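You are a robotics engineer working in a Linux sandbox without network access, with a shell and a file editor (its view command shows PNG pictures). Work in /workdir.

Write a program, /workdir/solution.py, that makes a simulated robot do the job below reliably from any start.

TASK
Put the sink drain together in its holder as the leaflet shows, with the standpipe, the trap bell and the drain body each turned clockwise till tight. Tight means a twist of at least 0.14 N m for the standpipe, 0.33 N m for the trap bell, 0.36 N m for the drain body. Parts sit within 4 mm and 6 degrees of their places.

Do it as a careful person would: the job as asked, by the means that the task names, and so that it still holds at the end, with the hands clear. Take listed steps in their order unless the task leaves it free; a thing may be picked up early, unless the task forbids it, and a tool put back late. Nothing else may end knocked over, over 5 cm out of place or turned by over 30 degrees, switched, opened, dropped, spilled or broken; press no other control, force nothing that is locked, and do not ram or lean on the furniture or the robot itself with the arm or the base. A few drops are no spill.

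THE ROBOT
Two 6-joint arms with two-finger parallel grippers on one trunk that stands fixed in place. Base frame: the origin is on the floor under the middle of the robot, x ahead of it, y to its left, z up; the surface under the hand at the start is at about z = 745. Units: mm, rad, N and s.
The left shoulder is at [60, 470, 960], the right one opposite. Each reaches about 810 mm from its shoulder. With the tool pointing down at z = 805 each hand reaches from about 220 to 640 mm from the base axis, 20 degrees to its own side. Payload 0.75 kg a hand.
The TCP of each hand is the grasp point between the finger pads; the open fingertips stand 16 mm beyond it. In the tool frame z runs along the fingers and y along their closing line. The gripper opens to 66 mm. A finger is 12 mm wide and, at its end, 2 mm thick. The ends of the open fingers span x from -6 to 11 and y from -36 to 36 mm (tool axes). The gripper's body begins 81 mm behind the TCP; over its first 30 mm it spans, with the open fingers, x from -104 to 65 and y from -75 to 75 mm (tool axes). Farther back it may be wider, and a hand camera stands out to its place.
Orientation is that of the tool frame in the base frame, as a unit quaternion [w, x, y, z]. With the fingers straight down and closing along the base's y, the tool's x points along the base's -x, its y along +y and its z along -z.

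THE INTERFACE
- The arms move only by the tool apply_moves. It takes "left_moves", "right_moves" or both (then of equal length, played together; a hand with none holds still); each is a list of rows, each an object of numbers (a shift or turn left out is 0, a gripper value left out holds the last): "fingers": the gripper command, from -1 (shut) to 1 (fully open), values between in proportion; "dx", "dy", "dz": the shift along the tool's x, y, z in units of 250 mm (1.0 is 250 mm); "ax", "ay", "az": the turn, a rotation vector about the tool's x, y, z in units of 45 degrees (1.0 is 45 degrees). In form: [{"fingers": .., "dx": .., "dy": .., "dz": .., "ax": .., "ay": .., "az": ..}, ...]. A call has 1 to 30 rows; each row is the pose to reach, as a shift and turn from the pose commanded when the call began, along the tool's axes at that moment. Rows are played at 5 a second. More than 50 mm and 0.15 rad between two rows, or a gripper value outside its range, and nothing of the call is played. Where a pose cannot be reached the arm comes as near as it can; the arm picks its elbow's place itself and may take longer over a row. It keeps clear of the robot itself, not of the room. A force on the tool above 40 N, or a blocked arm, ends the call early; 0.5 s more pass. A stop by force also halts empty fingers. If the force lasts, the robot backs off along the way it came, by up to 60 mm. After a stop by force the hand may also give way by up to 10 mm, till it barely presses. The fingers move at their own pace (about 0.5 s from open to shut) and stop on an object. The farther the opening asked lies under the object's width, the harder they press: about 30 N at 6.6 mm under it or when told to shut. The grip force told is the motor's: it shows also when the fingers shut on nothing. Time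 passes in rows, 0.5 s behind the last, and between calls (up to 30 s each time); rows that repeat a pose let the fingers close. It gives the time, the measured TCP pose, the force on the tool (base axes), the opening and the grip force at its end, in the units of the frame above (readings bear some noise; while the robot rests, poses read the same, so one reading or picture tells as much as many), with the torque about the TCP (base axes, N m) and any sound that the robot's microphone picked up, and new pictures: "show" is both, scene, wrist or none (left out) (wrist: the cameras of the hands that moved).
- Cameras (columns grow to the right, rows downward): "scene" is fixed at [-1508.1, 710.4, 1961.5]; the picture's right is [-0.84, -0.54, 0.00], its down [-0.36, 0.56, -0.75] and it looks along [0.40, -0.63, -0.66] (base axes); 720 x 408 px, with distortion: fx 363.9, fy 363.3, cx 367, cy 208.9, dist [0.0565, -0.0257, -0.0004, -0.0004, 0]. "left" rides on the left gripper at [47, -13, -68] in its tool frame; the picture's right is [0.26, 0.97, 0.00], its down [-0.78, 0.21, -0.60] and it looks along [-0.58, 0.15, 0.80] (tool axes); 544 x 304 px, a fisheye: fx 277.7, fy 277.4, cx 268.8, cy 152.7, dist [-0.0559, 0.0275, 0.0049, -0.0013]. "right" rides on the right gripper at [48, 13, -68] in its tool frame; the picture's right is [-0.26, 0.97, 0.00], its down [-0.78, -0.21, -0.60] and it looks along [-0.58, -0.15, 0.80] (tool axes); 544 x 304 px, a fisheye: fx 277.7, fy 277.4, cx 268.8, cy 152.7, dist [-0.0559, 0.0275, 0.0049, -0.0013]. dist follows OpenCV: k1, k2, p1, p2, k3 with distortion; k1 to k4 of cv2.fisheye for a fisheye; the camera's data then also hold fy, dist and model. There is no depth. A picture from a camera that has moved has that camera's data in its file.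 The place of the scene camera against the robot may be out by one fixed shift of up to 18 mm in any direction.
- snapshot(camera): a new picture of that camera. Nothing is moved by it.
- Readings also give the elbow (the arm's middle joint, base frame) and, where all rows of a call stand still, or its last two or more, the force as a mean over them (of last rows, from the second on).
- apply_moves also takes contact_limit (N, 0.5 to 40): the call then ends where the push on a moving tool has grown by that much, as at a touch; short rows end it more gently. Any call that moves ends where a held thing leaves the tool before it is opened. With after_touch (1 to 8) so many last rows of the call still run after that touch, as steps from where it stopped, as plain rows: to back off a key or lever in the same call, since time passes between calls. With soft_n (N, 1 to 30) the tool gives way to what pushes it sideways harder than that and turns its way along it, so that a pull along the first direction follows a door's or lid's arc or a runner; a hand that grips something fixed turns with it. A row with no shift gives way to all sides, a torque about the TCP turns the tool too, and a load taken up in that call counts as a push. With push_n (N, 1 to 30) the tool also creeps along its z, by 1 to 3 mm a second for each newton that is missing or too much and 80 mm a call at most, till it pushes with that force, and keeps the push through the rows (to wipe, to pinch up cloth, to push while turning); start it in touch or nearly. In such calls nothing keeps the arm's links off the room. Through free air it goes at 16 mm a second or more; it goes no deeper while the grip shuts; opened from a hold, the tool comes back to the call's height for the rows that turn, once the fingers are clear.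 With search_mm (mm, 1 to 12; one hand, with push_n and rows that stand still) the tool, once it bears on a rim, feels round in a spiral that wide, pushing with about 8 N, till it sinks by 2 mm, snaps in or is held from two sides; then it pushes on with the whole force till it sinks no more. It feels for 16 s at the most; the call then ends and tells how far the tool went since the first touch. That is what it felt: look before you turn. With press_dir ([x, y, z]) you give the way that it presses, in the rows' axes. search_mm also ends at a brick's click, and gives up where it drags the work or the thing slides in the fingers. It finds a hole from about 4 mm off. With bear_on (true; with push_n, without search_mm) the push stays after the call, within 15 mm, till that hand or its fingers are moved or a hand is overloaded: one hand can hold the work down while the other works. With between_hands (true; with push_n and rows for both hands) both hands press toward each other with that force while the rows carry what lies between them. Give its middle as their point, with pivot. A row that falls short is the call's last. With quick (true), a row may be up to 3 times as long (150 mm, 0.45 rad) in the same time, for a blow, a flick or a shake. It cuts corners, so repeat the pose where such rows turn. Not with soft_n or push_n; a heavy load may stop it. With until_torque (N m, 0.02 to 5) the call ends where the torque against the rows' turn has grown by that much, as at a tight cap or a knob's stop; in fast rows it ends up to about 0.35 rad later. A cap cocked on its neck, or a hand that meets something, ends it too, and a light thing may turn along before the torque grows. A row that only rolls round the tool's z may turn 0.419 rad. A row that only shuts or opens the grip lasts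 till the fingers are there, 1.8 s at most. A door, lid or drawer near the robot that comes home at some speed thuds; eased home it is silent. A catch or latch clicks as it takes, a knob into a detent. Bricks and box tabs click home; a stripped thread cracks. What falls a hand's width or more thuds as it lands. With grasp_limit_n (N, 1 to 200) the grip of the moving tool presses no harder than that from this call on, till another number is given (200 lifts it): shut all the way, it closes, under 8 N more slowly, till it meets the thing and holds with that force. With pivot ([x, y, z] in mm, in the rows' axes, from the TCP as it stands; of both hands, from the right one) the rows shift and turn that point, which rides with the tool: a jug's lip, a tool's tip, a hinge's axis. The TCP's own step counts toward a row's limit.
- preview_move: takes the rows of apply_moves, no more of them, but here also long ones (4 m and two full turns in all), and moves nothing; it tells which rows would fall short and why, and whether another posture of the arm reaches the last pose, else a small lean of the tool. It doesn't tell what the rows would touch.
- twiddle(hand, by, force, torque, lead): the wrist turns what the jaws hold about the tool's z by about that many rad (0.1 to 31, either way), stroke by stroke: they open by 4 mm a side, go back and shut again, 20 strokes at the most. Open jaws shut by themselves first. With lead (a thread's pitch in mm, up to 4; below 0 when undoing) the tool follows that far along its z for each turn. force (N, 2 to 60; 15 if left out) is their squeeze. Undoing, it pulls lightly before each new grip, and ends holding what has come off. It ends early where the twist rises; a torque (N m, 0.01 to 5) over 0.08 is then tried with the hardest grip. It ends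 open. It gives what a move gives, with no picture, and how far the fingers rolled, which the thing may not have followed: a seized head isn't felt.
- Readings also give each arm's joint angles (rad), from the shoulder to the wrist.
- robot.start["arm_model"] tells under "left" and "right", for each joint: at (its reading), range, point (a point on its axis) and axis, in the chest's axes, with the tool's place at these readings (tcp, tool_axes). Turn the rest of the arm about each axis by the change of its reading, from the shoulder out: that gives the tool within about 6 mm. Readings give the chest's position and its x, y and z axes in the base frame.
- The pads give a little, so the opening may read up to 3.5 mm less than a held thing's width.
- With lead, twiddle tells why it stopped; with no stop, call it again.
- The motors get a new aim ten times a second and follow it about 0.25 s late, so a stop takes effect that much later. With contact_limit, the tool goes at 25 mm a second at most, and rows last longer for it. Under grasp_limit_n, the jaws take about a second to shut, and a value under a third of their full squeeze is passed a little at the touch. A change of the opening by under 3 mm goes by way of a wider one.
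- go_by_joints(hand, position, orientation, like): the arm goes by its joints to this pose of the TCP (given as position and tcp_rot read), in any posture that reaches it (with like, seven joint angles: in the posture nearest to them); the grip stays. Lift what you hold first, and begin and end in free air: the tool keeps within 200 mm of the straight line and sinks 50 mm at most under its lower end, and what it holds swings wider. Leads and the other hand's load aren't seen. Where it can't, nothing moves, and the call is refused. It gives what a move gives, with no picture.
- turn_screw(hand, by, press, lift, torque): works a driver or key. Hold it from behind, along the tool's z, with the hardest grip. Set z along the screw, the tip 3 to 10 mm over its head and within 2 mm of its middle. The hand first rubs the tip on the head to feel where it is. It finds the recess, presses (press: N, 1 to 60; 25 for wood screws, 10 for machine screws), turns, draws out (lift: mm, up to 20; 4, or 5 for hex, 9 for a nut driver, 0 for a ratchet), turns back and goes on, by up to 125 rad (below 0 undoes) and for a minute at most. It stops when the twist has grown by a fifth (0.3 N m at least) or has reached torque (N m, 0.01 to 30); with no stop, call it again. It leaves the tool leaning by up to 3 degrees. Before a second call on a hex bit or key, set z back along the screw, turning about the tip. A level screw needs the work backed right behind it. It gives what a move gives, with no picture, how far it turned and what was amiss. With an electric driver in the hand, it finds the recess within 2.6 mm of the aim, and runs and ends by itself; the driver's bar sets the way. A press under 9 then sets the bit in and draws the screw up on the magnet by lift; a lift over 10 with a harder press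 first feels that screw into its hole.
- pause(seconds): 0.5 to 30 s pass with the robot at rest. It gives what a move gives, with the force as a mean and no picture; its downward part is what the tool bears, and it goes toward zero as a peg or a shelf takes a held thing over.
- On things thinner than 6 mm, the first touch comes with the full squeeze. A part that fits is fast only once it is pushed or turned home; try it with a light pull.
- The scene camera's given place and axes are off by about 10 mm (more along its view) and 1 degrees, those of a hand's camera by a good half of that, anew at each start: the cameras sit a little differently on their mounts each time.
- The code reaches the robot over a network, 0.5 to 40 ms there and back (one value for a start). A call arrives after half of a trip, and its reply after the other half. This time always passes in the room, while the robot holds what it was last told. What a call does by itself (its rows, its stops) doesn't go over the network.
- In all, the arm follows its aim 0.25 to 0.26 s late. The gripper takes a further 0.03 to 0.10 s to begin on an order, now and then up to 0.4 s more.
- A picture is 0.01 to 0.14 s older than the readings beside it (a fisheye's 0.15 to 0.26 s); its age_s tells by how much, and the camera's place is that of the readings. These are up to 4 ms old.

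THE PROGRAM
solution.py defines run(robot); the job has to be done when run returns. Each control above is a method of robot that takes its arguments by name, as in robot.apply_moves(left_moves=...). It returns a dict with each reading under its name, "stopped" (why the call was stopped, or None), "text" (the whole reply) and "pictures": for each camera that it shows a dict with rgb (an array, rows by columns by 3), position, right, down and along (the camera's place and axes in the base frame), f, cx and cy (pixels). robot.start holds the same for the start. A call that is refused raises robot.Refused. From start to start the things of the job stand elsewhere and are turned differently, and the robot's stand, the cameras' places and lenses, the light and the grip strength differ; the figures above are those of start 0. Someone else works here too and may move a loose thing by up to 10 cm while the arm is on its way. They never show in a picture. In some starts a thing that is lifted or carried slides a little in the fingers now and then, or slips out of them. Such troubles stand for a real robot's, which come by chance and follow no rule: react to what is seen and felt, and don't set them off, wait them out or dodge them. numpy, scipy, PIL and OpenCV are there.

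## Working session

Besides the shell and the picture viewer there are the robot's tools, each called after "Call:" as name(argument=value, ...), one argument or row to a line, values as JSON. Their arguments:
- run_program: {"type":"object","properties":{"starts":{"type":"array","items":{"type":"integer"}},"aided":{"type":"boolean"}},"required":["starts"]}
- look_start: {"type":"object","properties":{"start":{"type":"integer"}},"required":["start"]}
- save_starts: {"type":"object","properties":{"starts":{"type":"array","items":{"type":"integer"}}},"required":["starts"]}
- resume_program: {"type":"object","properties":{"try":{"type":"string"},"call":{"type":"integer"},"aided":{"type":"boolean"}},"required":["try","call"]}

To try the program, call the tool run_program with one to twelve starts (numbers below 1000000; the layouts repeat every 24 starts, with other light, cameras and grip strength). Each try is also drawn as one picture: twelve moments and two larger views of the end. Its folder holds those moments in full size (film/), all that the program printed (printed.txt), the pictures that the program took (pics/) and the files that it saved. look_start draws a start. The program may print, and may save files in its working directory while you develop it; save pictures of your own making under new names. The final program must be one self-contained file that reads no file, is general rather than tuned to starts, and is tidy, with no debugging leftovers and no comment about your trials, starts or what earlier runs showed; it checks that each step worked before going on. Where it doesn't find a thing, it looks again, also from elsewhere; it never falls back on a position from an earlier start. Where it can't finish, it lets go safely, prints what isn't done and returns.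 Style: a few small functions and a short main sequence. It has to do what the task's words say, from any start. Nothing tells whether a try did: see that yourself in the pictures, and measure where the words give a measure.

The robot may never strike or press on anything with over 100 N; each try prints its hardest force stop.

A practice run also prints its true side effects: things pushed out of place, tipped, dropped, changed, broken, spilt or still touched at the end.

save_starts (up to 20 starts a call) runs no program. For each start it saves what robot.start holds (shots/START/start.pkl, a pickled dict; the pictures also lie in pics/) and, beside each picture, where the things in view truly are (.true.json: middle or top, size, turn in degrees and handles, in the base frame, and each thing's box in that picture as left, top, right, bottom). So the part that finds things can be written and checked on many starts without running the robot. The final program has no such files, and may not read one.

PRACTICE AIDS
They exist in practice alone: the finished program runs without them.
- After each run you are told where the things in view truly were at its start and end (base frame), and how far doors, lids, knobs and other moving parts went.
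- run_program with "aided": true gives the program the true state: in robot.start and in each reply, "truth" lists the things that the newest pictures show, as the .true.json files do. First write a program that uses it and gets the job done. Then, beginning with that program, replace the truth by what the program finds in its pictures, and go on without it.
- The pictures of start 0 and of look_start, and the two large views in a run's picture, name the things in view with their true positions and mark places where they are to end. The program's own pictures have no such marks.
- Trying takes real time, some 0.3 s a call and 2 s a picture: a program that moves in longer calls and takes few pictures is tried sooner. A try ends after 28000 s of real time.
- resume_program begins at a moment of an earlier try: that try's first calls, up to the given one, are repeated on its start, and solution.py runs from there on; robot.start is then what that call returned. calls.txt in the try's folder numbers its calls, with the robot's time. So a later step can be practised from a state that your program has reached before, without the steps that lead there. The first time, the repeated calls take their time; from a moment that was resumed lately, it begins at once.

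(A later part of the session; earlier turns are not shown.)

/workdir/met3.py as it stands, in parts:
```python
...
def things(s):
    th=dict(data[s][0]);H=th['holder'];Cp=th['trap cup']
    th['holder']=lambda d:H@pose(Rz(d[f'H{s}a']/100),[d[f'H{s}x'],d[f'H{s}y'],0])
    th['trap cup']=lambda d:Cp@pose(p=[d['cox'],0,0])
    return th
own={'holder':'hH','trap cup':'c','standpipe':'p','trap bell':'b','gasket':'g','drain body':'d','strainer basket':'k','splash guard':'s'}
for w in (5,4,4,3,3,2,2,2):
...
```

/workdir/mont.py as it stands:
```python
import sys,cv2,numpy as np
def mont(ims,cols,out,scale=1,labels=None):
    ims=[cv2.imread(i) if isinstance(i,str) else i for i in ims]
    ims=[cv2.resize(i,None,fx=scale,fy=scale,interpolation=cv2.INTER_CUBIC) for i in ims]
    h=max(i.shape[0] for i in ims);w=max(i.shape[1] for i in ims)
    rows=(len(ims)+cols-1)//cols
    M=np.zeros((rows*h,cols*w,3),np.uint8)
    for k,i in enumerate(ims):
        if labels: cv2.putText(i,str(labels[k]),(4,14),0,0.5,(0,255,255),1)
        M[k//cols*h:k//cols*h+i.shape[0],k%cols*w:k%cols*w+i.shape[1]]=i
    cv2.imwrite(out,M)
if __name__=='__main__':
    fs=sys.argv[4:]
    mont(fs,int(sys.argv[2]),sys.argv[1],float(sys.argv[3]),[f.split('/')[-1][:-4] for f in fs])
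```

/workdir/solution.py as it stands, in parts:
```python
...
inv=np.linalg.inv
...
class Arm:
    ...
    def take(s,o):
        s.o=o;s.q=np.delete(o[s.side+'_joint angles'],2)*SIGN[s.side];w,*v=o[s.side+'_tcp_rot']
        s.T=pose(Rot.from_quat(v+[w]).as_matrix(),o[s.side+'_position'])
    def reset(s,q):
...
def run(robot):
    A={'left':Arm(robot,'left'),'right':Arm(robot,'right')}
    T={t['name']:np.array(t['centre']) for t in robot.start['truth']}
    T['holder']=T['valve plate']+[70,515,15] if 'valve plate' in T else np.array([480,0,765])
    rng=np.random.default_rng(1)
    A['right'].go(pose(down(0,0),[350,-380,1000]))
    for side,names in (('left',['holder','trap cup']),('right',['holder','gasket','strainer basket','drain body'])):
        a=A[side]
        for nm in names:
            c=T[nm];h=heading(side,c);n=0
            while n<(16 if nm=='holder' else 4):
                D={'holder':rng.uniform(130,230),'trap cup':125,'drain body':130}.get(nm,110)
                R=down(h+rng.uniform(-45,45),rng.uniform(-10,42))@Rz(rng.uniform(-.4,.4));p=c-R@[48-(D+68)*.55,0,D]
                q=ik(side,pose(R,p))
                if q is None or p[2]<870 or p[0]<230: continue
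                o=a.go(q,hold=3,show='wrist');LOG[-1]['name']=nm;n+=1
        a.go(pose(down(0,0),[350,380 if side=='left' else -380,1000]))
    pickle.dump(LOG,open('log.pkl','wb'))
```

View /workdir/v/a.png

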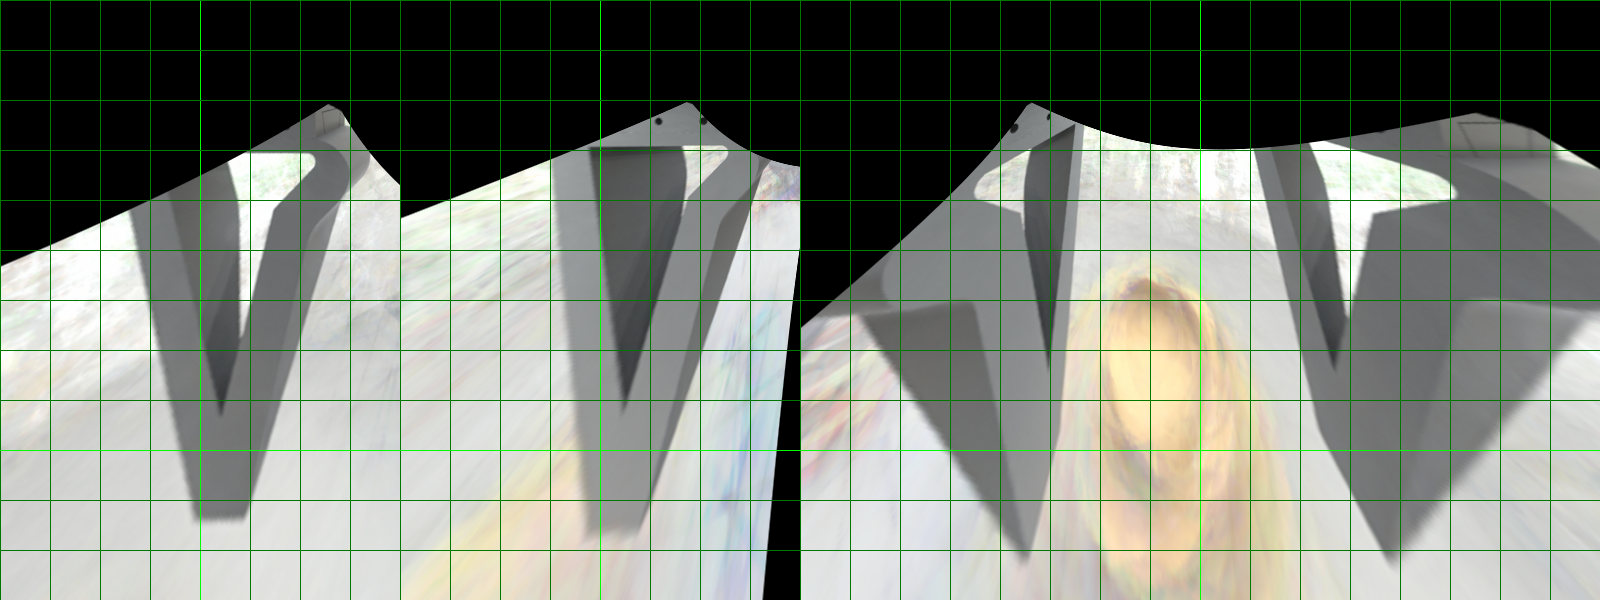

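```bash
cd /workdir
mkdir -p src; cat > src/a_core.py <<'E'
"""Assembles the sink drain in its holder with two soft arms, guided by the hand cameras.

Poses are 4 x 4 matrices in the base frame (mm, rad). A part's frame lies in the middle of its
underside, with z up and x along its spout or bar.
"""
from dataclasses import dataclass, field

import cv2
import numpy as np
from numpy import radians as rad
from numpy.linalg import inv, norm
from scipy.optimize import least_squares
from scipy.spatial.transform import Rotation

TABLE = 745.0


class Failure(Exception):
    """A step could not be done."""


# ---------------------------------------------------------------- geometry

def rot_z(a):
    return np.array([[np.cos(a), -np.sin(a), 0], [np.sin(a), np.cos(a), 0], [0, 0, 1]])


def rot_y(a):
    return np.array([[np.cos(a), 0, np.sin(a)], [0, 1, 0], [-np.sin(a), 0, np.cos(a)]])


def pose(R=np.eye(3), p=(0, 0, 0)):
    T = np.eye(4)
    T[:3, :3], T[:3, 3] = R, p
    return T


def shift(x=0, y=0, z=0):
    return pose(p=(x, y, z))


def spin(a):
    return pose(rot_z(a))


def from_vec(v):
    """The pose for a shift and a rotation vector."""
    return pose(cv2.Rodrigues(np.array(v[3:], float))[0], v[:3])


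def to_vec(T):
    return np.r_[T[:3, 3], Rotation.from_matrix(T[:3, :3]).as_rotvec()]


def apply(T, points):
    return points @ T[:3, :3].T + T[:3, 3]


def wrap(a):
    return (a + np.pi) % (2 * np.pi) - np.pi


def yaw_of(T):
    return np.arctan2(T[1, 0], T[0, 0])


def tilt_of(T):
    return np.arccos(np.clip(T[2, 2], -1, 1))


def leaning(heading, lean):
    """The tool's axes with the fingers down, leaning forward toward the heading."""
    return rot_z(heading) @ rot_y(np.pi - lean)


# ---------------------------------------------------------------- arms

class Linkage:
    """An arm's kinematics. Its errors: joint offsets, shoulder place, link lengths, camera mount."""
    SPREAD = np.r_[rad([.8, .8, .8, 2.5, 2.5, 2.5]), [1.5, 1.5, 3], [1, 1, 1], [5, 5, 5], rad([.6, .6, .6])]

    def __init__(self, side, errors=np.zeros(18)):
        self.offsets, self.mount = errors[:6], from_vec(errors[12:])
        self.shoulder = [60, 470 if side == 'left' else -470, 960] + errors[6:9]
        self.upper, self.fore, self.hand = [300, 300, 199.7] + errors[9:12]

    def forward(self, q):
        q = q + self.offsets
        upper = rot_z(q[0]) @ rot_y(q[1])
        fore = upper @ rot_y(q[2])
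        R = fore @ rot_z(q[3]) @ rot_y(q[4]) @ rot_z(q[5])
        return pose(R, self.shoulder + upper @ [60, 0, self.upper] + fore[:, 2] * self.fore + R[:, 2] * self.hand)

    def inverse(self, T, reach=602):
        """The joint angles for a tool pose, or None if it is out of reach."""
        wrist = T[:3, 3] - self.hand * T[:3, 2] - self.shoulder
        if not 230 < norm(wrist) < reach:
            return None
        upper, crank = np.hypot(60, self.upper), np.arctan2(60, self.upper)
        bend = np.arccos(min(1, (wrist @ wrist - upper ** 2 - self.fore ** 2) / (2 * upper * self.fore)))
        rise = np.arctan2(norm(wrist[:2]), wrist[2]) - np.angle(upper + self.fore * np.exp(1j * bend))
        waist = np.arctan2(wrist[1], wrist[0])
        M = (rot_z(waist) @ rot_y(rise + bend)).T @ T[:3, :3]
        q = np.array([waist, rise - crank, bend + crank, np.arctan2(M[1, 2], M[0, 2]),
                      np.arccos(M[2, 2]), np.arctan2(M[2, 1], -M[2, 0])]) - self.offsets
        inside = q[1] < 1.15 and abs(q[3]) < 1.7 and .25 < q[4] < 2.1 and abs(q[5]) < 2.85
        return q if inside else None


class Arm:
    """One arm. It keeps track of its command and of how far beyond its goal each joint must be sent."""
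    PLAY = np.array([2.5, 18, 6, 3, 3, 3]) * 1e-3  # half the slack that friction gives each joint
    LEVER = np.array([600, 600, 350, 200, 200, 60])

    def __init__(self, robot, side):
        self.robot, self.side = robot, side
        self.nominal = self.model = Linkage(side)
        self.signs = np.array([-1, 1, 1, -1, 1, -1]) if side == 'left' else np.ones(6)
        self.read(robot.start)
        self.camera = inv(self.nominal.forward(self.q)) @ camera_pose(robot.start['pictures'][side])
        self.lead = np.array([-self.PLAY, self.PLAY]) - [0, .028, .006, 0, 0, 0]
        self.way = np.zeros(6, int)
        self.reset()

    @property
    def tool(self):
        return self.model.forward(self.q)

    def read(self, reply):
        """Takes in a reply; the joint readings are sharpened by the steadier reading of the tool's pose."""
        self.reply, self.width = reply, reply[self.side + '_gripper_width']
        q = np.delete(reply[self.side + '_joint angles'], 2) * self.signs
        turn = Rotation.from_quat(np.roll(reply[self.side + '_tcp_rot'], -1)).as_matrix()
        back = inv(pose(turn, reply[self.side + '_position']))
        miss = [to_vec(back @ self.nominal.forward(q + d)) / [.15, .15, .15, .001, .001, .001]
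                for d in np.r_[np.zeros((1, 6)), np.eye(6) * .001]]
        J = (miss[1:] - miss[0]).T
        self.q = q - .001 * np.linalg.solve(J.T @ J + np.eye(6), J.T @ miss[0])

    def reset(self):
        """Makes the command known again, by an absolute move to where the arm stands."""
        self.command = self.q + self.lead.mean(0)
        T = self.nominal.forward(self.command)
        quaternion = np.roll(Rotation.from_matrix(T[:3, :3]).as_quat(), 1)
        self.read(self.robot.go_by_joints(hand=self.side, position=T[:3, 3].tolist(), orientation=quaternion.tolist()))
        self.goal = self.q

    def send(self, commands, width=None, **options):
        """Plays joint commands as rows; tells whether all of them were played."""
        for first in range(0, len(commands), 30):
            back, rows = inv(self.nominal.forward(self.command)), []
            for q in commands[first:first + 30]:
                step = to_vec(back @ self.nominal.forward(q)) / ([250] * 3 + [np.pi / 4] * 3)
                rows.append(dict(zip(('dx', 'dy', 'dz', 'ax', 'ay', 'az'), step.tolist())))
                if width is not None:
                    rows[-1]['fingers'] = min(1.0, width / 33 - 1)
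            self.read(self.robot.apply_moves(**{self.side + '_moves': rows}, **options))
            self.command = q
            if self.reply['stopped'] or 'out of reach' in self.reply['text']:
                log('cut short', self.side, self.reply['stopped'], [k for k in self.reply['text'].split('\n') if 'reach' in k])
                self.reset()
                return False
        return True

    def follow(self, goals, free=True, width=None, hold=1, **options):
        """Moves through joint goals, leading each joint by its friction. In free air it learns that lead."""
        before, commands, joints = self.q, [], np.arange(6)
        for q in goals:
            step = (q - self.goal) * self.LEVER
            self.way = np.where(abs(step) > .2, step > 0, self.way)
            commands.append(q + self.lead[self.way, joints])
            self.goal = np.where(abs(step) > .2, q, self.goal)
        done = self.send(commands + commands[-1:] * hold, width, **options)
        if done and free:
            lead, slid = self.command - self.q, abs(self.q - before) > .0015
            beyond = (lead - self.lead[self.way, joints]) * (2 * self.way - 1) > 0
            self.lead[self.way, joints] = np.where(slid | beyond, lead, self.lead[self.way, joints])
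            far = abs(self.q - before) > .06
            self.lead[1 - self.way, joints] = np.where(far, lead - 1.7 * self.PLAY * (2 * self.way - 1),
                                                       self.lead[1 - self.way, joints])
            self.goal = self.q
        return done

    def solve(self, T):
        q = self.model.inverse(T, 604.5)
        if q is None:
            raise Failure(f'the {self.side} arm cannot reach {T[:3, 3].round()}')
        return q

    def swing(self, T, **options):
        """Goes to a pose with all joints turning evenly."""
        start, end = self.goal, self.solve(T)
        way = [self.nominal.forward(q) for q in np.linspace(start, end, 9)]
        steps = [to_vec(inv(a) @ b) for a, b in zip(way, way[1:])]
        count = int(8 * max(max(norm(v[:3]) / 25, norm(v[3:]) / .09) for v in steps)) + 1
        return self.follow(np.linspace(start, end, count + 1)[1:], **options)

    def line(self, T, step=12, **options):
        """Goes to a pose in a straight line, by so many mm a row."""
        start = self.model.forward(self.goal)
        v = to_vec(inv(start) @ T)
        count = int(max(norm(v[:3]) / step, norm(v[3:]) / .08)) + 1
        return self.follow([self.solve(start @ from_vec(v * (k + 1) / count)) for k in range(count)], **options)

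    def settle(self, T, tolerance=.5):
        """Corrects the command in free air till the tool stands at the pose."""
        for _ in range(7):
            miss = to_vec(inv(T) @ self.tool)
            if norm(miss[:3]) < tolerance and norm(miss[3:]) < .012 * tolerance:
                break
            self.follow([self.solve(T)])

    def fingers(self, width, **options):
        self.send([self.command] * 3, width, **options)

    def look(self):
        self.read(self.robot.pause(seconds=.5))
        return View(self, self.robot.snapshot(camera=self.side)['pictures'][self.side])


E
cat > src/b_vision.py <<'E'
# ---------------------------------------------------------------- shapes

def arc(r, z, count=40, gap=0.0):
    """Points and tangents of a level circle that leaves a gap about its x axis."""
    a = gap + (2 * np.pi - 2 * gap) * (np.arange(count) + .5) / count
    return np.c_[r * np.cos(a), r * np.sin(a), z + 0 * a, -np.sin(a), np.cos(a), 0 * a]


def line(a, b, count=8):
    a, b = np.array(a, float), np.array(b, float)
    return np.c_[a + np.outer((np.arange(count) + .5) / count, b - a), np.tile((b - a) / norm(b - a), (count, 1))]


def flanks(r, low, high, eye, count=7):
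    """The two outlines of an upright cylinder."""
    toward, half = np.arctan2(eye[1], eye[0]), np.arccos(min(1, r / norm(eye[:2])))
    return np.vstack([line([r * np.cos(a), r * np.sin(a), low], [r * np.cos(a), r * np.sin(a), high], count)
                      for a in (toward - half, toward + half)])


def disc(r, low, high, eye, count=40):
    """The outline of a thin disc; of a hole in it, with low and high swapped."""
    edge = arc(r, high, count)
    edge[edge[:, :2] @ eye[:2] > r * r, 2] = low
    return edge


def holder_edges(eye):
    corners = np.array([(78, 68), (-78, 68), (-78, -68), (78, -68)])
    sides = list(zip(corners, np.roll(corners, 1, 0)))
    return ([line([*a, 10.7], [*b, 10.7], 16) for a, b in sides]
            + [line([*a, 0], [*b, 0], 12) for a, b in sides if (a + b) @ (2 * eye[:2] - a - b) > 6000]
            + [line([47, y, 33.5], [59, y, 33.5], 3) for y in (-14.6, 14.6)]
            + [arc(62, 33.5, 48, .3), arc(48, 33.5, 40, .4), arc(62, 10.7, 32, .4), arc(48, 10, 24, .5),
               flanks(62, 11, 33, eye, 3)])


def cup_edges(eye):
    return [arc(45, 66), arc(42, 66), arc(54.2, 50), arc(10.9, 41, 12), arc(8.6, 41, 12), arc(45.8, 0, 30, .6),
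            flanks(45.8, 2, 46, eye)]


def pipe_edges(eye):
    return [arc(16.3, 44, 24), arc(12.2, 44, 20), arc(16.2, 0, 24), flanks(16.2, 0, 44, eye)]


def bell_edges(eye):
    return [arc(28.4, 43.3, 36), arc(28.4, 0, 36), flanks(28.4, 0, 43, eye)]


def gasket_edges(eye):
    return [disc(54.3, 0, 5, eye, 48), disc(46.9, 5, 0, eye, 48)]


def body_edges(eye):
    return [arc(60, 95, 48), arc(48.4, 95), arc(54.9, 0), arc(54.9, 14.6, 30), flanks(46.2, 20, 80, eye, 10)]


def basket_edges(eye):
    return [arc(46.1, 36, 44), arc(37.7, 36)]


def guard_edges(eye):
    return [disc(45.3, 0, 7.3, eye, 56), arc(9.3, 27, 12)]


@dataclass(eq=False)
class Thing:
    name: str
    edges: callable  # the edges that an eye in the thing's frame may see
    tubes: list  # its solid, as (inner radius, outer radius, bottom, top)
    pose: np.ndarray = None

    def hides(self, points, eye, margin=-.5):
        """Which points it hides from the eye, all in its own frame."""
        ray, hidden = eye - points, np.zeros(len(points), bool)
        nearest = -(points[:, :2] * ray[:, :2]).sum(1) / (ray[:, :2] ** 2).sum(1)
        for inner, outer, low, high in self.tubes:
            ends = np.sort(np.clip(([[low + .3], [high - .3]] - points[:, 2]) / ray[:, 2], 0, 1), 0)
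            r = [norm(points[:, :2] + t[:, None] * ray[:, :2], axis=1) for t in (*ends, np.clip(nearest, *ends))]
            hidden |= (ends[1] > ends[0]) & (r[2] < outer + margin) & (np.maximum(r[0], r[1]) > inner - margin)
        return hidden


def make_things():
    return [Thing('holder', holder_edges, [(48, 62, 10, 33.5)]),
            Thing('trap cup', cup_edges, [(42, 45.5, 0, 66), (42, 54.2, 46, 50), (0, 43, 0, 30)]),
            Thing('standpipe', pipe_edges, [(0, 16.2, 0, 44)]),
            Thing('trap bell', bell_edges, [(0, 28.4, 0, 43.3)]),
            Thing('gasket', gasket_edges, [(47, 54.3, 0, 5)]),
            Thing('drain body', body_edges, [(48.4, 60, 92, 95), (0, 46.2, 0, 92), (0, 54.9, 0, 14.6)]),
            Thing('strainer basket', basket_edges, [(0, 38, 0, 34)]),
            Thing('splash guard', guard_edges, [(0, 9.3, 7, 27), (0, 45, 0, 7)])]


# ---------------------------------------------------------------- seeing

FINGER = np.array([(x, y, z) for z, back, front, thick in ((16.5, -3, 9, 2.5), (-42, -12, 25, 19), (-62, -15, 33, 32))
                   for x in (back, front) for y in (0, thick)])


def camera_pose(picture):
    axes = np.array([picture['right'], picture['down'], picture['along']]).T
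    return pose(Rotation.from_matrix(axes).as_matrix(), picture['position'])


def sample(image, pixels):
    flat = pixels.astype(np.float32).reshape(len(pixels), -1, 2)
    values = cv2.remap(image, flat, None, cv2.INTER_LINEAR)
    return values.reshape(pixels.shape[:-1] + image.shape[2:])


class View:
    """A hand camera's picture, with the posture that it was taken in."""

    def __init__(self, arm, picture):
        self.arm, self.q, self.width, self.lens = arm, arm.q, arm.width, picture
        self.image = picture['rgb'].astype(np.float32)
        self.place()
        self.free = np.zeros(self.image.shape[:2], np.uint8)
        self.free[3:-3, 22:-22] = 1
        self.cover(arm.tool, arm.width)

    def place(self):
        self.camera = self.arm.model.forward(self.q) @ self.arm.camera @ self.arm.model.mount

    def cover(self, tool, width):
        """Marks where the fingers of a hand block the picture."""
        for side in (1, -1):
            corners = apply(tool, (FINGER + [0, width / 2, 0]) * [1, side, 1])
            points = np.linspace(corners[:, None], corners[None], 6).reshape(-1, 3)
            hull = cv2.convexHull(self.project(points).astype(np.int32))
            cv2.fillConvexPoly(self.free, hull, 0)
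            cv2.polylines(self.free, [hull], True, 0, 8 if self.arm.model is not self.arm.nominal else 36)

    def project(self, points):
        p, lens = apply(inv(self.camera), points), self.lens
        r = np.hypot(p[..., 0], p[..., 1]) + 1e-9
        angle = np.arctan2(r, p[..., 2])
        scale = angle * np.polyval([*lens['dist'][::-1], 1], angle ** 2) / r
        return p[..., :2] * scale[..., None] * [lens['f'], lens['fy']] + [lens['cx'], lens['cy']]

    def sees(self, pixels):
        return sample(self.free, pixels) > 0

    def outline(self, thing, T, others=()):
        """The points of the thing's edges that nothing hides, in its frame, and their normals in the picture."""
        eye = (inv(T) @ self.camera)[:3, 3]
        edges = np.vstack(thing.edges(eye))
        edges = edges[~thing.hides(edges[:, :3], eye)]
        for other in others:
            if other is not thing:
                back = inv(other.pose)
                edges = edges[~other.hides(apply(back @ T, edges[:, :3]), (back @ self.camera)[:3, 3], 1.5)]
        along = self.project(apply(T, edges[:, :3] + .1 * edges[:, 3:])) - self.project(apply(T, edges[:, :3]))
        return edges[:, :3], along[:, ::-1] * [1, -1] / (norm(along, axis=1)[:, None] + 1e-9)

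    def snap(self, pixels, normals, span):
        """The best edge within a span along each normal: its offset and how clear it is (0 to 1)."""
        s = np.arange(-span - 1, span + 1.1, .5)
        across = normals[:, None, None, ::-1] * [1, -1] * np.array([-1.5, 0, 1.5])[:, None]
        colours = sample(self.image, pixels[:, None, None] + s[:, None, None] * normals[:, None, None] + across).mean(2)
        g = norm(colours[:, 2:] - colours[:, :-2], axis=2)
        peaks = (g[:, 1:-1] >= g[:, 2:]) & (g[:, 1:-1] > g[:, :-2])
        best = (peaks * np.sqrt(g[:, 1:-1]) * np.exp(-(s[2:-2] / span) ** 2)).argmax(1)
        a, b, c = (g[np.arange(len(g)), best + k] for k in range(3))
        offset = s[best + 2] + np.clip(.25 * (a - c) / np.minimum(a - 2 * b + c, -1e-6), -.5, .5)
        return offset, np.clip((b - 1.5) / 6, 0, 1) * peaks.any(1)

    def agreement(self, pixels, normals, blur=1.5):
        """How well the picture's edges run along the given ones at each pixel (-1 to 1)."""
        smooth = cv2.GaussianBlur(self.image, (0, 0), blur)
        gx, gy = (sample(cv2.Sobel(smooth, -1, *order) / 8, pixels) for order in ((1, 0), (0, 1)))
        nx, ny = normals[..., :1], normals[..., 1:]
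        on, off = norm(gx * nx + gy * ny, axis=-1), norm(gy * nx - gx * ny, axis=-1)
        return (on - 1.5 * off) / (on + 1.5 * off + 6 / blur) * self.sees(pixels)


@dataclass
class Fit:
    pose: np.ndarray
    information: np.ndarray  # of a small shift and turn in the thing's frame
    quality: float  # the share of its visible outline that lies on edges
    count: int


def fit(thing, T, views, spread, others=(), spans=(6, 4, 3, 2, 2)):
    """Pulls a thing's outline onto the pictures' edges, starting at a pose that is off by about the spread."""
    start, prior = T, np.diag(1 / np.square(spread))
    nudges = [from_vec(v) for v in np.diag([.1, .1, .1, .001, .001, .001])]
    for span in spans:
        rows = [np.zeros((0, 8))]
        for view in views:
            points, normals = view.outline(thing, T, others)
            pixels = view.project(apply(T, points))
            seen = view.sees(pixels) if len(points) else np.zeros(0, bool)
            if seen.any():
                points, normals, pixels = points[seen], normals[seen], pixels[seen]
                J = [((view.project(apply(T @ N, points)) - pixels) * normals).sum(1) for N in nudges]
                rows.append(np.c_[np.transpose(J) / [.1, .1, .1, .001, .001, .001], *view.snap(pixels, normals, span)])
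        rows = np.vstack(rows)
        J, offset, clear, step = rows[:, :6], rows[:, 6], rows[:, 7], np.zeros(6)
        for scale in (.7, .5, .35):
            weight = clear / (1 + ((offset - J @ step) / (scale * span)) ** 2) ** 2
            information = J.T * weight @ J
            step = np.linalg.solve(information + prior, J.T * weight @ offset - prior @ to_vec(inv(start) @ T))
        T = T @ from_vec(step)
    return Fit(T, information, (clear * (abs(offset - J @ step) < .9)).sum() / max(len(J), 1), len(J))


E
cat > src/c_calib.py <<'E'
# ---------------------------------------------------------------- calibration

def viewpoint(arm, target, distance, swing=0.0, lean=0.0, roll=0.0):
    """A reachable tool pose that shows the target just ahead of the fingertips, leaning no less than asked."""
    heading = np.arctan2(*(target - arm.model.shoulder)[1::-1]) + swing
    for extra in rad([0, 5, 10, 15, 20, 25, 30, 35, 40, 45, 50, -5, -10, -15, -20, -25, -30]):
        R = leaning(heading, lean + extra) @ rot_z(roll)
        T = pose(R, target - R @ ([48, 0, -68] + distance * np.array([-.47, 0, .88])))
        if arm.model.inverse(T, 595) is not None:
            return T
    return None


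def spot_holder(view, holder, guess, reach):
    """Searches round a guess for the wooden holder and fits its pose as this view sees it."""
    grid = np.mgrid[-reach:reach + 1:4, -reach:reach + 1:4, 0:1].reshape(3, -1).T
    ring = view.project(apply(guess, arc(55, 33.5, 16, .5)[:, :3]) + grid[:, None])
    r, g, b = np.moveaxis(sample(view.image, ring), -1, 0)
    wooden = ((r > 1.35 * b + 10) & (g > 1.15 * b) & (r > .98 * g)).mean(1)
    fits = []
    grid = grid[wooden > max(.4, wooden.max() - .3)]
    if len(grid):
        points, normals = view.outline(holder, shift(*grid.mean(0)) @ guess)
        for height in (-15, 0, 15):
            middle = guess[:3, 3] + grid
            toward = view.camera[:3, 3] - middle
            moves = grid + toward * height / toward[:, 2:]
            score = view.agreement(view.project(apply(guess, points) + moves[:, None]), normals, 2).mean(1)
            T = shift(*moves[score.argmax()]) @ guess
            fits.append(fit(holder, T, [view], [30, 30, 30, .1, .1, .1], spans=(10, 8, 6, 5, 4, 3, 3, 2, 2)))
    good = [f for f in fits if f.count > 90 and f.quality > .65]
    return max(good, key=lambda f: f.quality, default=None)


class Calibration:
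    """Finds the holder's place and both arms' errors from views of the holder."""
    SLACK = np.diag(np.square([.4, .4, .4, .002, .002, .002]))

    def __init__(self, arms, holder):
        self.arms, self.holder, self.sightings = arms, holder, []
        self.state = np.zeros(39)

    def unpack(self, state):
        models = {arm: Linkage(arm.side, errors * Linkage.SPREAD) for arm, errors in zip(self.arms, state[3:].reshape(2, 18))}
        return models, shift(490 + 100 * state[0], 100 * state[1], TABLE) @ spin(.2 * state[2] - np.pi / 2)

    def misses(self, state):
        models, holder = self.unpack(state)
        misses = [state]
        for view, seen, weight in self.sightings:
            model = models[view.arm]
            misses.append(weight @ to_vec(inv(model.forward(view.q) @ view.arm.camera @ model.mount @ seen) @ holder))
        return np.concatenate(misses)

    def add(self, view, found):
        weight = np.linalg.cholesky(inv(2 * inv(found.information) + self.SLACK)).T
        self.sightings.append((view, inv(view.camera) @ found.pose, weight))
        self.state = least_squares(self.misses, self.state, loss='soft_l1', f_scale=2, max_nfev=12).x
        models, self.holder.pose = self.unpack(self.state)
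        view.arm.model = models[view.arm]
        for arm in self.arms:
            if arm.model is not arm.nominal:
                arm.model = models[arm]


VIEWPOINTS = [(300, 0, 5, 0), (250, 0, 30, 0), (230, -30, 15, 30), (200, 30, 25, -35), (190, -25, 38, -25),
              (200, 25, 38, 30), (190, 0, 5, 60), (190, 0, 5, -60), (175, -35, 25, 0), (175, 35, 25, 0)]


def park(arm):
    if arm.tool[2, 3] < 960:
        arm.line(shift(z=965 - arm.tool[2, 3]) @ arm.tool) if arm.model.inverse(shift(z=965 - arm.tool[2, 3]) @ arm.tool) is not None else None
    side = np.sign(arm.model.shoulder[1])
    arm.swing(pose(leaning(-side * .35, 0), [340, side * 370, 1000]))


def calibrate(arms, holder):
    calibration, views = Calibration(arms, holder), []
    for arm in arms:
        park(arm)
    for arm in arms:
        count = 0
        for distance, *angles in VIEWPOINTS:
            guess = calibration.unpack(calibration.state)[1]
            T = viewpoint(arm, guess[:3, 3] + [0, 0, 20], distance, *rad(angles))
            if T is None or (holder.pose is None and distance < 230):
                continue
            arm.swing(T, width=66)
            views.append(arm.look())
            found = spot_holder(views[-1], holder, guess, 160 if holder.pose is None else 70 if count < 2 else 20)
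            log('holder', arm.side, T[:3, 3], found and (found.quality, found.count, to_vec(inv(guess) @ found.pose) * [1, 1, 1, 57, 57, 57]))
            if found:
                calibration.add(views[-1], found)
                count += 1
        park(arm)
        if count < 5:
            raise Failure(f'the {arm.side} hand does not find the holder')
    for view in views:
        view.place()
    log('calib', holder.pose[:3, 3], np.degrees(yaw_of(holder.pose)), calibration.state[3:].reshape(2, 18), np.std(calibration.misses(calibration.state)[39:]))
    return views


E
cat > src/z_log.py <<'E'
import pickle
np.set_printoptions(precision=2, suppress=True, linewidth=170, legacy='1.25')
def log(*a):
    def f(x):
        if isinstance(x, (tuple, list)): return '(' + ' '.join(f(y) for y in x) + ')'
        return '%.2f' % x if isinstance(x, (float, np.floating)) else str(x)
    print(*[f(x) for x in a], flush=True)
E
cat > mk.sh <<'E'
#!/bin/bash
cd /workdir; cat src/[a-z]_*.py > dev.py; cat dev.py $1 > solution.py; python3 -c "import solution"
E
chmod +x mk.sh
cat > m1.py <<'E'
def run(robot):
    arms=[Arm(robot,'left'),Arm(robot,'right')];things=make_things();holder=things[0]
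    views=calibrate(arms,holder)
    L,R=arms
    H=holder.pose[:3,3]
    rng=np.random.default_rng(0)
    for k in range(8):
        h=np.arctan2(*(H-L.model.shoulder)[1::-1])
        T=pose(leaning(h,rad(42)),H+[-10,10,130]+(rng.normal(size=3)*(15 if k%2 else 2)))
        L.swing(T) if k==0 else L.line(T)
        e=[L.tool[:3,3]-T[:3,3]]
        for i in range(4): L.follow([L.solve(T)]);e.append(L.tool[:3,3]-T[:3,3])
        log(*e,L.lead[:,1:3].ravel()*1000)
    out=[]
    for yaw in(45,-45):
        L.swing(pose(leaning(rad(yaw),0),[340,100,880]))
        if yaw==45: R.swing(pose(leaning(rad(90),rad(53)),[350,-170,930]))
        v=R.look();out.append((v.lens,v.camera,L.tool))
    pickle.dump(out,open('grip.pkl','wb'))
    pickle.dump([(v.arm.side,v.q,v.width,v.lens,v.camera) for v in views],open('views.pkl','wb'))
E
./mk.sh m1.py
```

```text
(no output)
```

Call:
run_program(
  starts=[0],
  aided=true,
)

```text
start 0: the program ran to its end; ended at 190 s after 115 calls; force stops 0; side effects: none; picture: runs/006_start0/film.png
truly, at the start (base frame, mm): trap cup middle [439.0, 241.0, 778.0], turned -63.0 degrees; gasket middle [332.0, -247.0, 759.0], turned -71.0 degrees; strainer basket middle [485.0, -254.0, 763.0], turned -119.0 degrees; splash guard middle [289.0, -50.0, 758.0], turned 99.0 degrees; standpipe middle [438.0, -141.0, 767.0], turned 175.0 degrees; trap bell middle [295.0, 65.0, 774.0], turned -94.0 degrees; drain body middle [647.0, -311.0, 792.0], turned -16.0 degrees; gasket rest middle [332.0, -247.0, 751.0], turned -71.0 degrees; leaflet middle [716.0, 66.0, 878.0], turned -85.0 degrees; valve plate middle [361.0, -515.0, 750.0], turned -90.0 degrees; dark post middle [525.0, -555.0, 824.0], turned -90.0 degrees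; pale post middle [585.0, -555.0, 827.0], turned -90.0 degrees
truly, at the end (base frame, mm): trap cup middle [439.0, 241.0, 778.0], turned -63.0 degrees; gasket middle [332.0, -247.0, 759.0], turned -71.0 degrees; strainer basket middle [485.0, -254.0, 763.0], turned -119.0 degrees; splash guard middle [289.0, -50.0, 758.0], turned 99.0 degrees; standpipe middle [438.0, -141.0, 767.0], turned 175.0 degrees; trap bell middle [295.0, 65.0, 774.0], turned -94.0 degrees; drain body middle [647.0, -311.0, 792.0], turned -16.0 degrees; gasket rest middle [332.0, -247.0, 751.0], turned -71.0 degrees; leaflet middle [716.0, 66.0, 878.0], turned -85.0 degrees; valve plate middle [361.0, -515.0, 750.0], turned -90.0 degrees; dark post middle [525.0, -555.0, 824.0], turned -90.0 degrees
28 825.58] (0.87 148 [ 0.56 -0.49  0.14  0.09 -0.2  -0.14])
holder left [444.72  30.2  862.02] None
holder left [388.1  -13.51 862.02] (0.84 155 [ 0.27 -0.13  0.54 -0.37 -0.18 -0.23])
holder left [431.21  52.5  828.47] (0.87 123 [ 0.38 -0.06 -0.31 -0.16 -0.23 -0.19])
holder left [370.02   5.25 828.47] (0.93 142 [-0.03  0.02  0.14 -0.01  0.06  0.01])
holder right [364.68 -99.64 952.15] (0.80 172 [-0.98  2.22  4.9  -2.05  1.28 -2.19])
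holder right [ 351.54 -117.36  861.89] (0.96 169 [ 1.99 -0.54 -0.36  0.29  0.13 -0.19])
holder right [347.88 -14.07 881.35] (0.92 166 [-3.63 -2.05  0.02 -0.34  0.31  0.19])
holder right [451.71 -94.84 846.96] (0.86 143 [-0.08  0.06  0.4  -0.    0.21 -0.26])
holder right [365.13 -66.05 820.13] (0.73 137 [ 1.12 -1.1   0.76 -0.36  0.24  0.7 ])
holder right [393.08 -99.94 825.58] (0.89 152 [-0.46 -0.07  0.29 -0.04 -0.02 -0.03])
holder right [394.18 -10.7  862.02] (0.83 157 [-0.02  0.43  0.11 -0.12  0.01  0.01])
holder right [449.29 -56.32 862.02] (0.81 145 [ 0.06 -0.18  0.08  0.12 -0.35 -0.15])
holder right [375.22 -28.97 828.47] (0.92 145 [-0.3   0.26 -0.21  0.05  0.09  0.14])
holder right [434.78 -78.4  828.47] (0.88 129 [-0.01  0.05  0.12  0.03  0.14 -0.1 ])
calib [440.34 -11.18 745.  ] -89.98 [[ 0.86  0.33  0.02 -0.72  0.06  0.6   0.19 -0.14  0.47  0.14  0.36 -0.17 -0.12  0.86 -0.49 -0.12  0.97  0.92]
 [ 0.89  0.38 -0.38 -0.93  0.08 -0.6  -0.18  0.14 -0.24 -0.02  0.23  0.15  0.57 -0.19  0.9  -0.48  0.39  0.05]] 0.42
[ 0.22  4.13 -9.26] [-0.65  0.23 -5.15] [ 0.38 -0.5   0.21] [-0.75 -0.18 -0.18] [ 0.35 -0.99  1.52] [-47.6  -13.39  -7.35  -0.62]
[-0.43 -0.21  1.23] [ 0.01 -0.64 -0.59] [-0.2   0.19 -0.55] [-0.19  0.35 -0.4 ] [ 0.37 -0.17  0.26] [-48.7  -13.82  -6.73   0.37]
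[ 0.27 -0.53  0.66] [0.18 0.55 0.7 ] [-0.16  0.26  0.11] [-0.05 -0.4  -0.54] [ 0.5  -0.42  0.29] [-48.69 -11.35  -6.54   0.6 ]
[-0.05 -0.56  0.95] [-1.77 -0.98 -0.4 ] [-0.75 -0.46 -0.2 ] [ 0.81  0.66 -0.26] [ 0.3   0.28 -0.05] [-48.07  -8.93  -6.54   2.57]
[-0.42 -0.49 -0.3 ] [ 0.38 -0.14  0.  ] [ 0.88 -0.    0.93] [0.71 0.08 0.47] [ 0.27 -0.36  0.23] [-48.72  -7.03  -7.3    4.71]
[ 1.13  1.48 -0.67] [-0.07 -0.39 -0.12] [-0.46 -0.73  0.1 ] [-0.37  1.15 -1.05] [-0.12  1.16 -0.86] [-48.93 -10.93  -7.62   3.92]
[-0.25 -1.58  0.87] [0.58 0.14 1.22] [-0.62 -0.97  1.61] [-0.35  0.22 -0.56] [-0.8   0.86 -2.33] [-47.38 -14.1   -6.73  -0.38]
[-0.44 -0.47  0.35] [ 0.36 -0.55  0.85] [ 1.59 -1.5   2.65] [ 0.24  0.2  -0.01] [ 0.85  0.54 -0.64] [-47.99  -7.31  -8.82  -0.63]
```

```bash
cd /workdir; cat > m2.py <<'E'
def run(robot):
    L=Arm(robot,'left')
    T=pose(leaning(-.9,rad(30)),[440,0,900])
    L.swing(T)
    for j,d in((1,.0007),(0,.0007),(2,.001)):
        c0=L.command.copy();q0=L.q;p0=np.array(L.reply['left_position']);out=[]
        for k in list(range(1,13))+list(range(11,-9,-1) if j!=1 else [-30,-40,-45,-48,-51,-52,-53,-54,-55,-56,-57,-58,-59,-60,-61,-62]):
            c=c0.copy();c[j]+=d*k
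            L.send([c,c]);out.append((k*d*1000,(L.q-q0)[j]*1000,norm(L.reply['left_position']-p0)))
        log(j,*out)
    for k in range(4): L.read(robot.pause(seconds=2));log(L.reply['left_position'],L.reply['left_joint angles'],L.q*1000)
E
./mk.sh m2.py; python3 - <<'E'
from dev import *
from mont import mont
ims=[]
for lens,C,T in pickle.load(open('runs/006_start0/grip.pkl','rb')):
    v=View.__new__(View);v.lens=lens;v.camera=C
    e=(inv(T)@C)[:3,3];print(e)
    a,z=np.meshgrid(np.arange(-130,130,.4),np.arange(-230,30,.4))
    P=np.stack([a,0*a,z] if abs(e[1])>abs(e[0]) else [0*a,a,z],-1)
    I=sample(lens['rgb'],v.project(apply(T,P)))[:,:,::-1].copy();I=(255*(I/255)**.7).astype(np.uint8)
    for k in range(-120,130,20): cv2.line(I,(int((k+130)*2.5),0),(int((k+130)*2.5),650),(0,255,0) if k==0 else (0,130,0),1)
    for k in range(-220,30,20): cv2.line(I,(0,int((k+230)*2.5)),(650,int((k+230)*2.5)),(0,255,0) if k==0 else (0,130,0),1)
    ims.append(I)
mont(ims,2,'v/a.png')
E
```

```text
[ 245.51 -242.86  -42.83]
[-242.97 -250.31  -47.63]
```

Call:
run_program(
  starts=[0],
  aided=true,
)

```text
start 0: the program ran to its end; ended at 98 s after 98 calls; force stops 0; side effects: none; picture: runs/007_start0/film.png
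truly, at the start (base frame, mm): trap cup middle [439.0, 241.0, 778.0], turned -63.0 degrees; gasket middle [332.0, -247.0, 759.0], turned -71.0 degrees; strainer basket middle [485.0, -254.0, 763.0], turned -119.0 degrees; splash guard middle [289.0, -50.0, 758.0], turned 99.0 degrees; standpipe middle [438.0, -141.0, 767.0], turned 175.0 degrees; trap bell middle [295.0, 65.0, 774.0], turned -94.0 degrees; drain body middle [647.0, -311.0, 792.0], turned -16.0 degrees; gasket rest middle [332.0, -247.0, 751.0], turned -71.0 degrees; leaflet middle [716.0, 66.0, 878.0], turned -85.0 degrees; valve plate middle [361.0, -515.0, 750.0], turned -90.0 degrees; dark post middle [525.0, -555.0, 824.0], turned -90.0 degrees; pale post middle [585.0, -555.0, 827.0], turned -90.0 degrees
truly, at the end (base frame, mm): trap cup middle [439.0, 241.0, 778.0], turned -63.0 degrees; gasket middle [332.0, -247.0, 759.0], turned -71.0 degrees; strainer basket middle [485.0, -254.0, 763.0], turned -119.0 degrees; splash guard middle [289.0, -50.0, 758.0], turned 99.0 degrees; standpipe middle [438.0, -141.0, 767.0], turned 175.0 degrees; trap bell middle [295.0, 65.0, 774.0], turned -94.0 degrees; drain body middle [647.0, -311.0, 792.0], turned -16.0 degrees; gasket rest middle [332.0, -247.0, 751.0], turned -71.0 degrees; leaflet middle [716.0, 66.0, 878.0], turned -85.0 degrees; valve plate middle [361.0, -515.0, 750.0], turned -90.0 degrees; dark post middle [525.0, -555.0, 824.0], turned -90.0 degrees; pale post middle [585.0, -555.0, 827.0], turned -90.0 degrees
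1 (0.70 0.38 0.42) (1.40 1.25 1.26) (2.10 1.22 1.48) (2.80 1.68 1.75) (3.50 2.25 2.26) (4.20 2.55 2.55) (4.90 2.75 2.97) (5.60 4.66 4.32) (6.30 5.25 4.54) (7.00 5.36 4.83) (7.70 5.63 5.05) (8.40 6.97 6.37) (-21.00 7.01 6.55) (-28.00 6.80 6.26) (-31.50 6.33 5.85) (-33.60 5.03 5.60) (-35.70 3.80 4.05) (-36.40 3.39 3.89) (-37.10 2.99 3.73) (-37.80 2.27 3.48) (-38.50 1.83 3.20) (-39.20 0.61 2.95) (-39.90 -0.04 2.69) (-40.60 -0.42 2.57) (-41.30 -0.92 2.48) (-42.00 -1.16 1.92) (-42.70 -1.71 1.79) (-43.40 -1.88 2.06)
0 (0.70 -0.04 0.40) (1.40 -0.02 0.91) (2.10 0.10 1.33) (2.80 0.13 1.85) (3.50 2.99 2.73) (4.20 3.11 3.02) (4.90 3.24 4.08) (5.60 3.24 4.28) (6.30 3.31 4.42) (7.00 3.09 4.46) (7.70 3.20 4.74) (8.40 3.40 4.99) (7.70 3.57 5.14) (7.00 3.67 5.41) (6.30 3.78 5.62) (5.60 3.80 5.88) (4.90 3.71 6.26) (4.20 3.92 6.42) (3.50 3.75 6.66) (2.80 3.66 6.80) (2.10 1.65 6.76) (1.40 1.70 6.97) (0.70 1.73 7.24) (0.00 1.71 7.30) (-0.70 1.71 7.30) (-1.40 1.69 7.26) (-2.10 1.56 7.30) (-2.80 -0.01 7.51) (-3.50 -0.01 7.61) (-4.20 -1.50 7.87) (-4.90 -1.63 7.85) (-5.60 -1.96 7.94)
2 (1.00 0.41 0.14) (2.00 0.29 1.24) (3.00 -0.79 1.14) (4.00 -1.01 1.12) (5.00 -0.48 1.14) (6.00 -0.49 1.14) (7.00 0.47 1.24) (8.00 0.85 1.32) (9.00 1.03 1.44) (10.00 2.34 1.62) (11.00 3.17 1.76) (12.00 5.73 2.48) (11.00 6.19 2.72) (10.00 6.19 2.72) (9.00 6.09 2.72) (8.00 6.06 2.69) (7.00 6.00 2.64) (6.00 5.55 2.33) (5.00 4.44 2.49) (4.00 4.62 2.47) (3.00 4.06 2.37) (2.00 3.90 2.33) (1.00 2.69 2.34) (0.00 1.79 2.23) (-1.00 -0.91 3.10) (-2.00 -1.29 3.54) (-3.00 -2.26 3.75) (-4.00 -2.65 3.98) (-5.00 -3.17 4.25) (-6.00 -3.58 4.31) (-7.00 -6.13 5.35) (-8.00 -6.45 5.76)
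(439.00 -1.60 914.80) (0.89 0.59 0.00 1.29 0.01 0.72 -0.02) [-891.74  585.69 1294.31   -9.41  716.13   15.09]
(439.30 -2.00 915.40) (0.89 0.59 0.00 1.29 0.01 0.72 -0.02) [-891.66  585.58 1293.06   -9.98  716.1    15.34]
(439.50 -1.90 916.10) (0.89 0.59 0.00 1.29 0.01 0.72 -0.02) [-891.35  584.75 1292.59  -10.13  715.84   15.82]
(439.60 -2.00 916.50) (0.89 0.58 0.00 1.29 0.01 0.72 -0.02) [-891.33  584.22 1292.37  -10.12  715.94   15.83]
```

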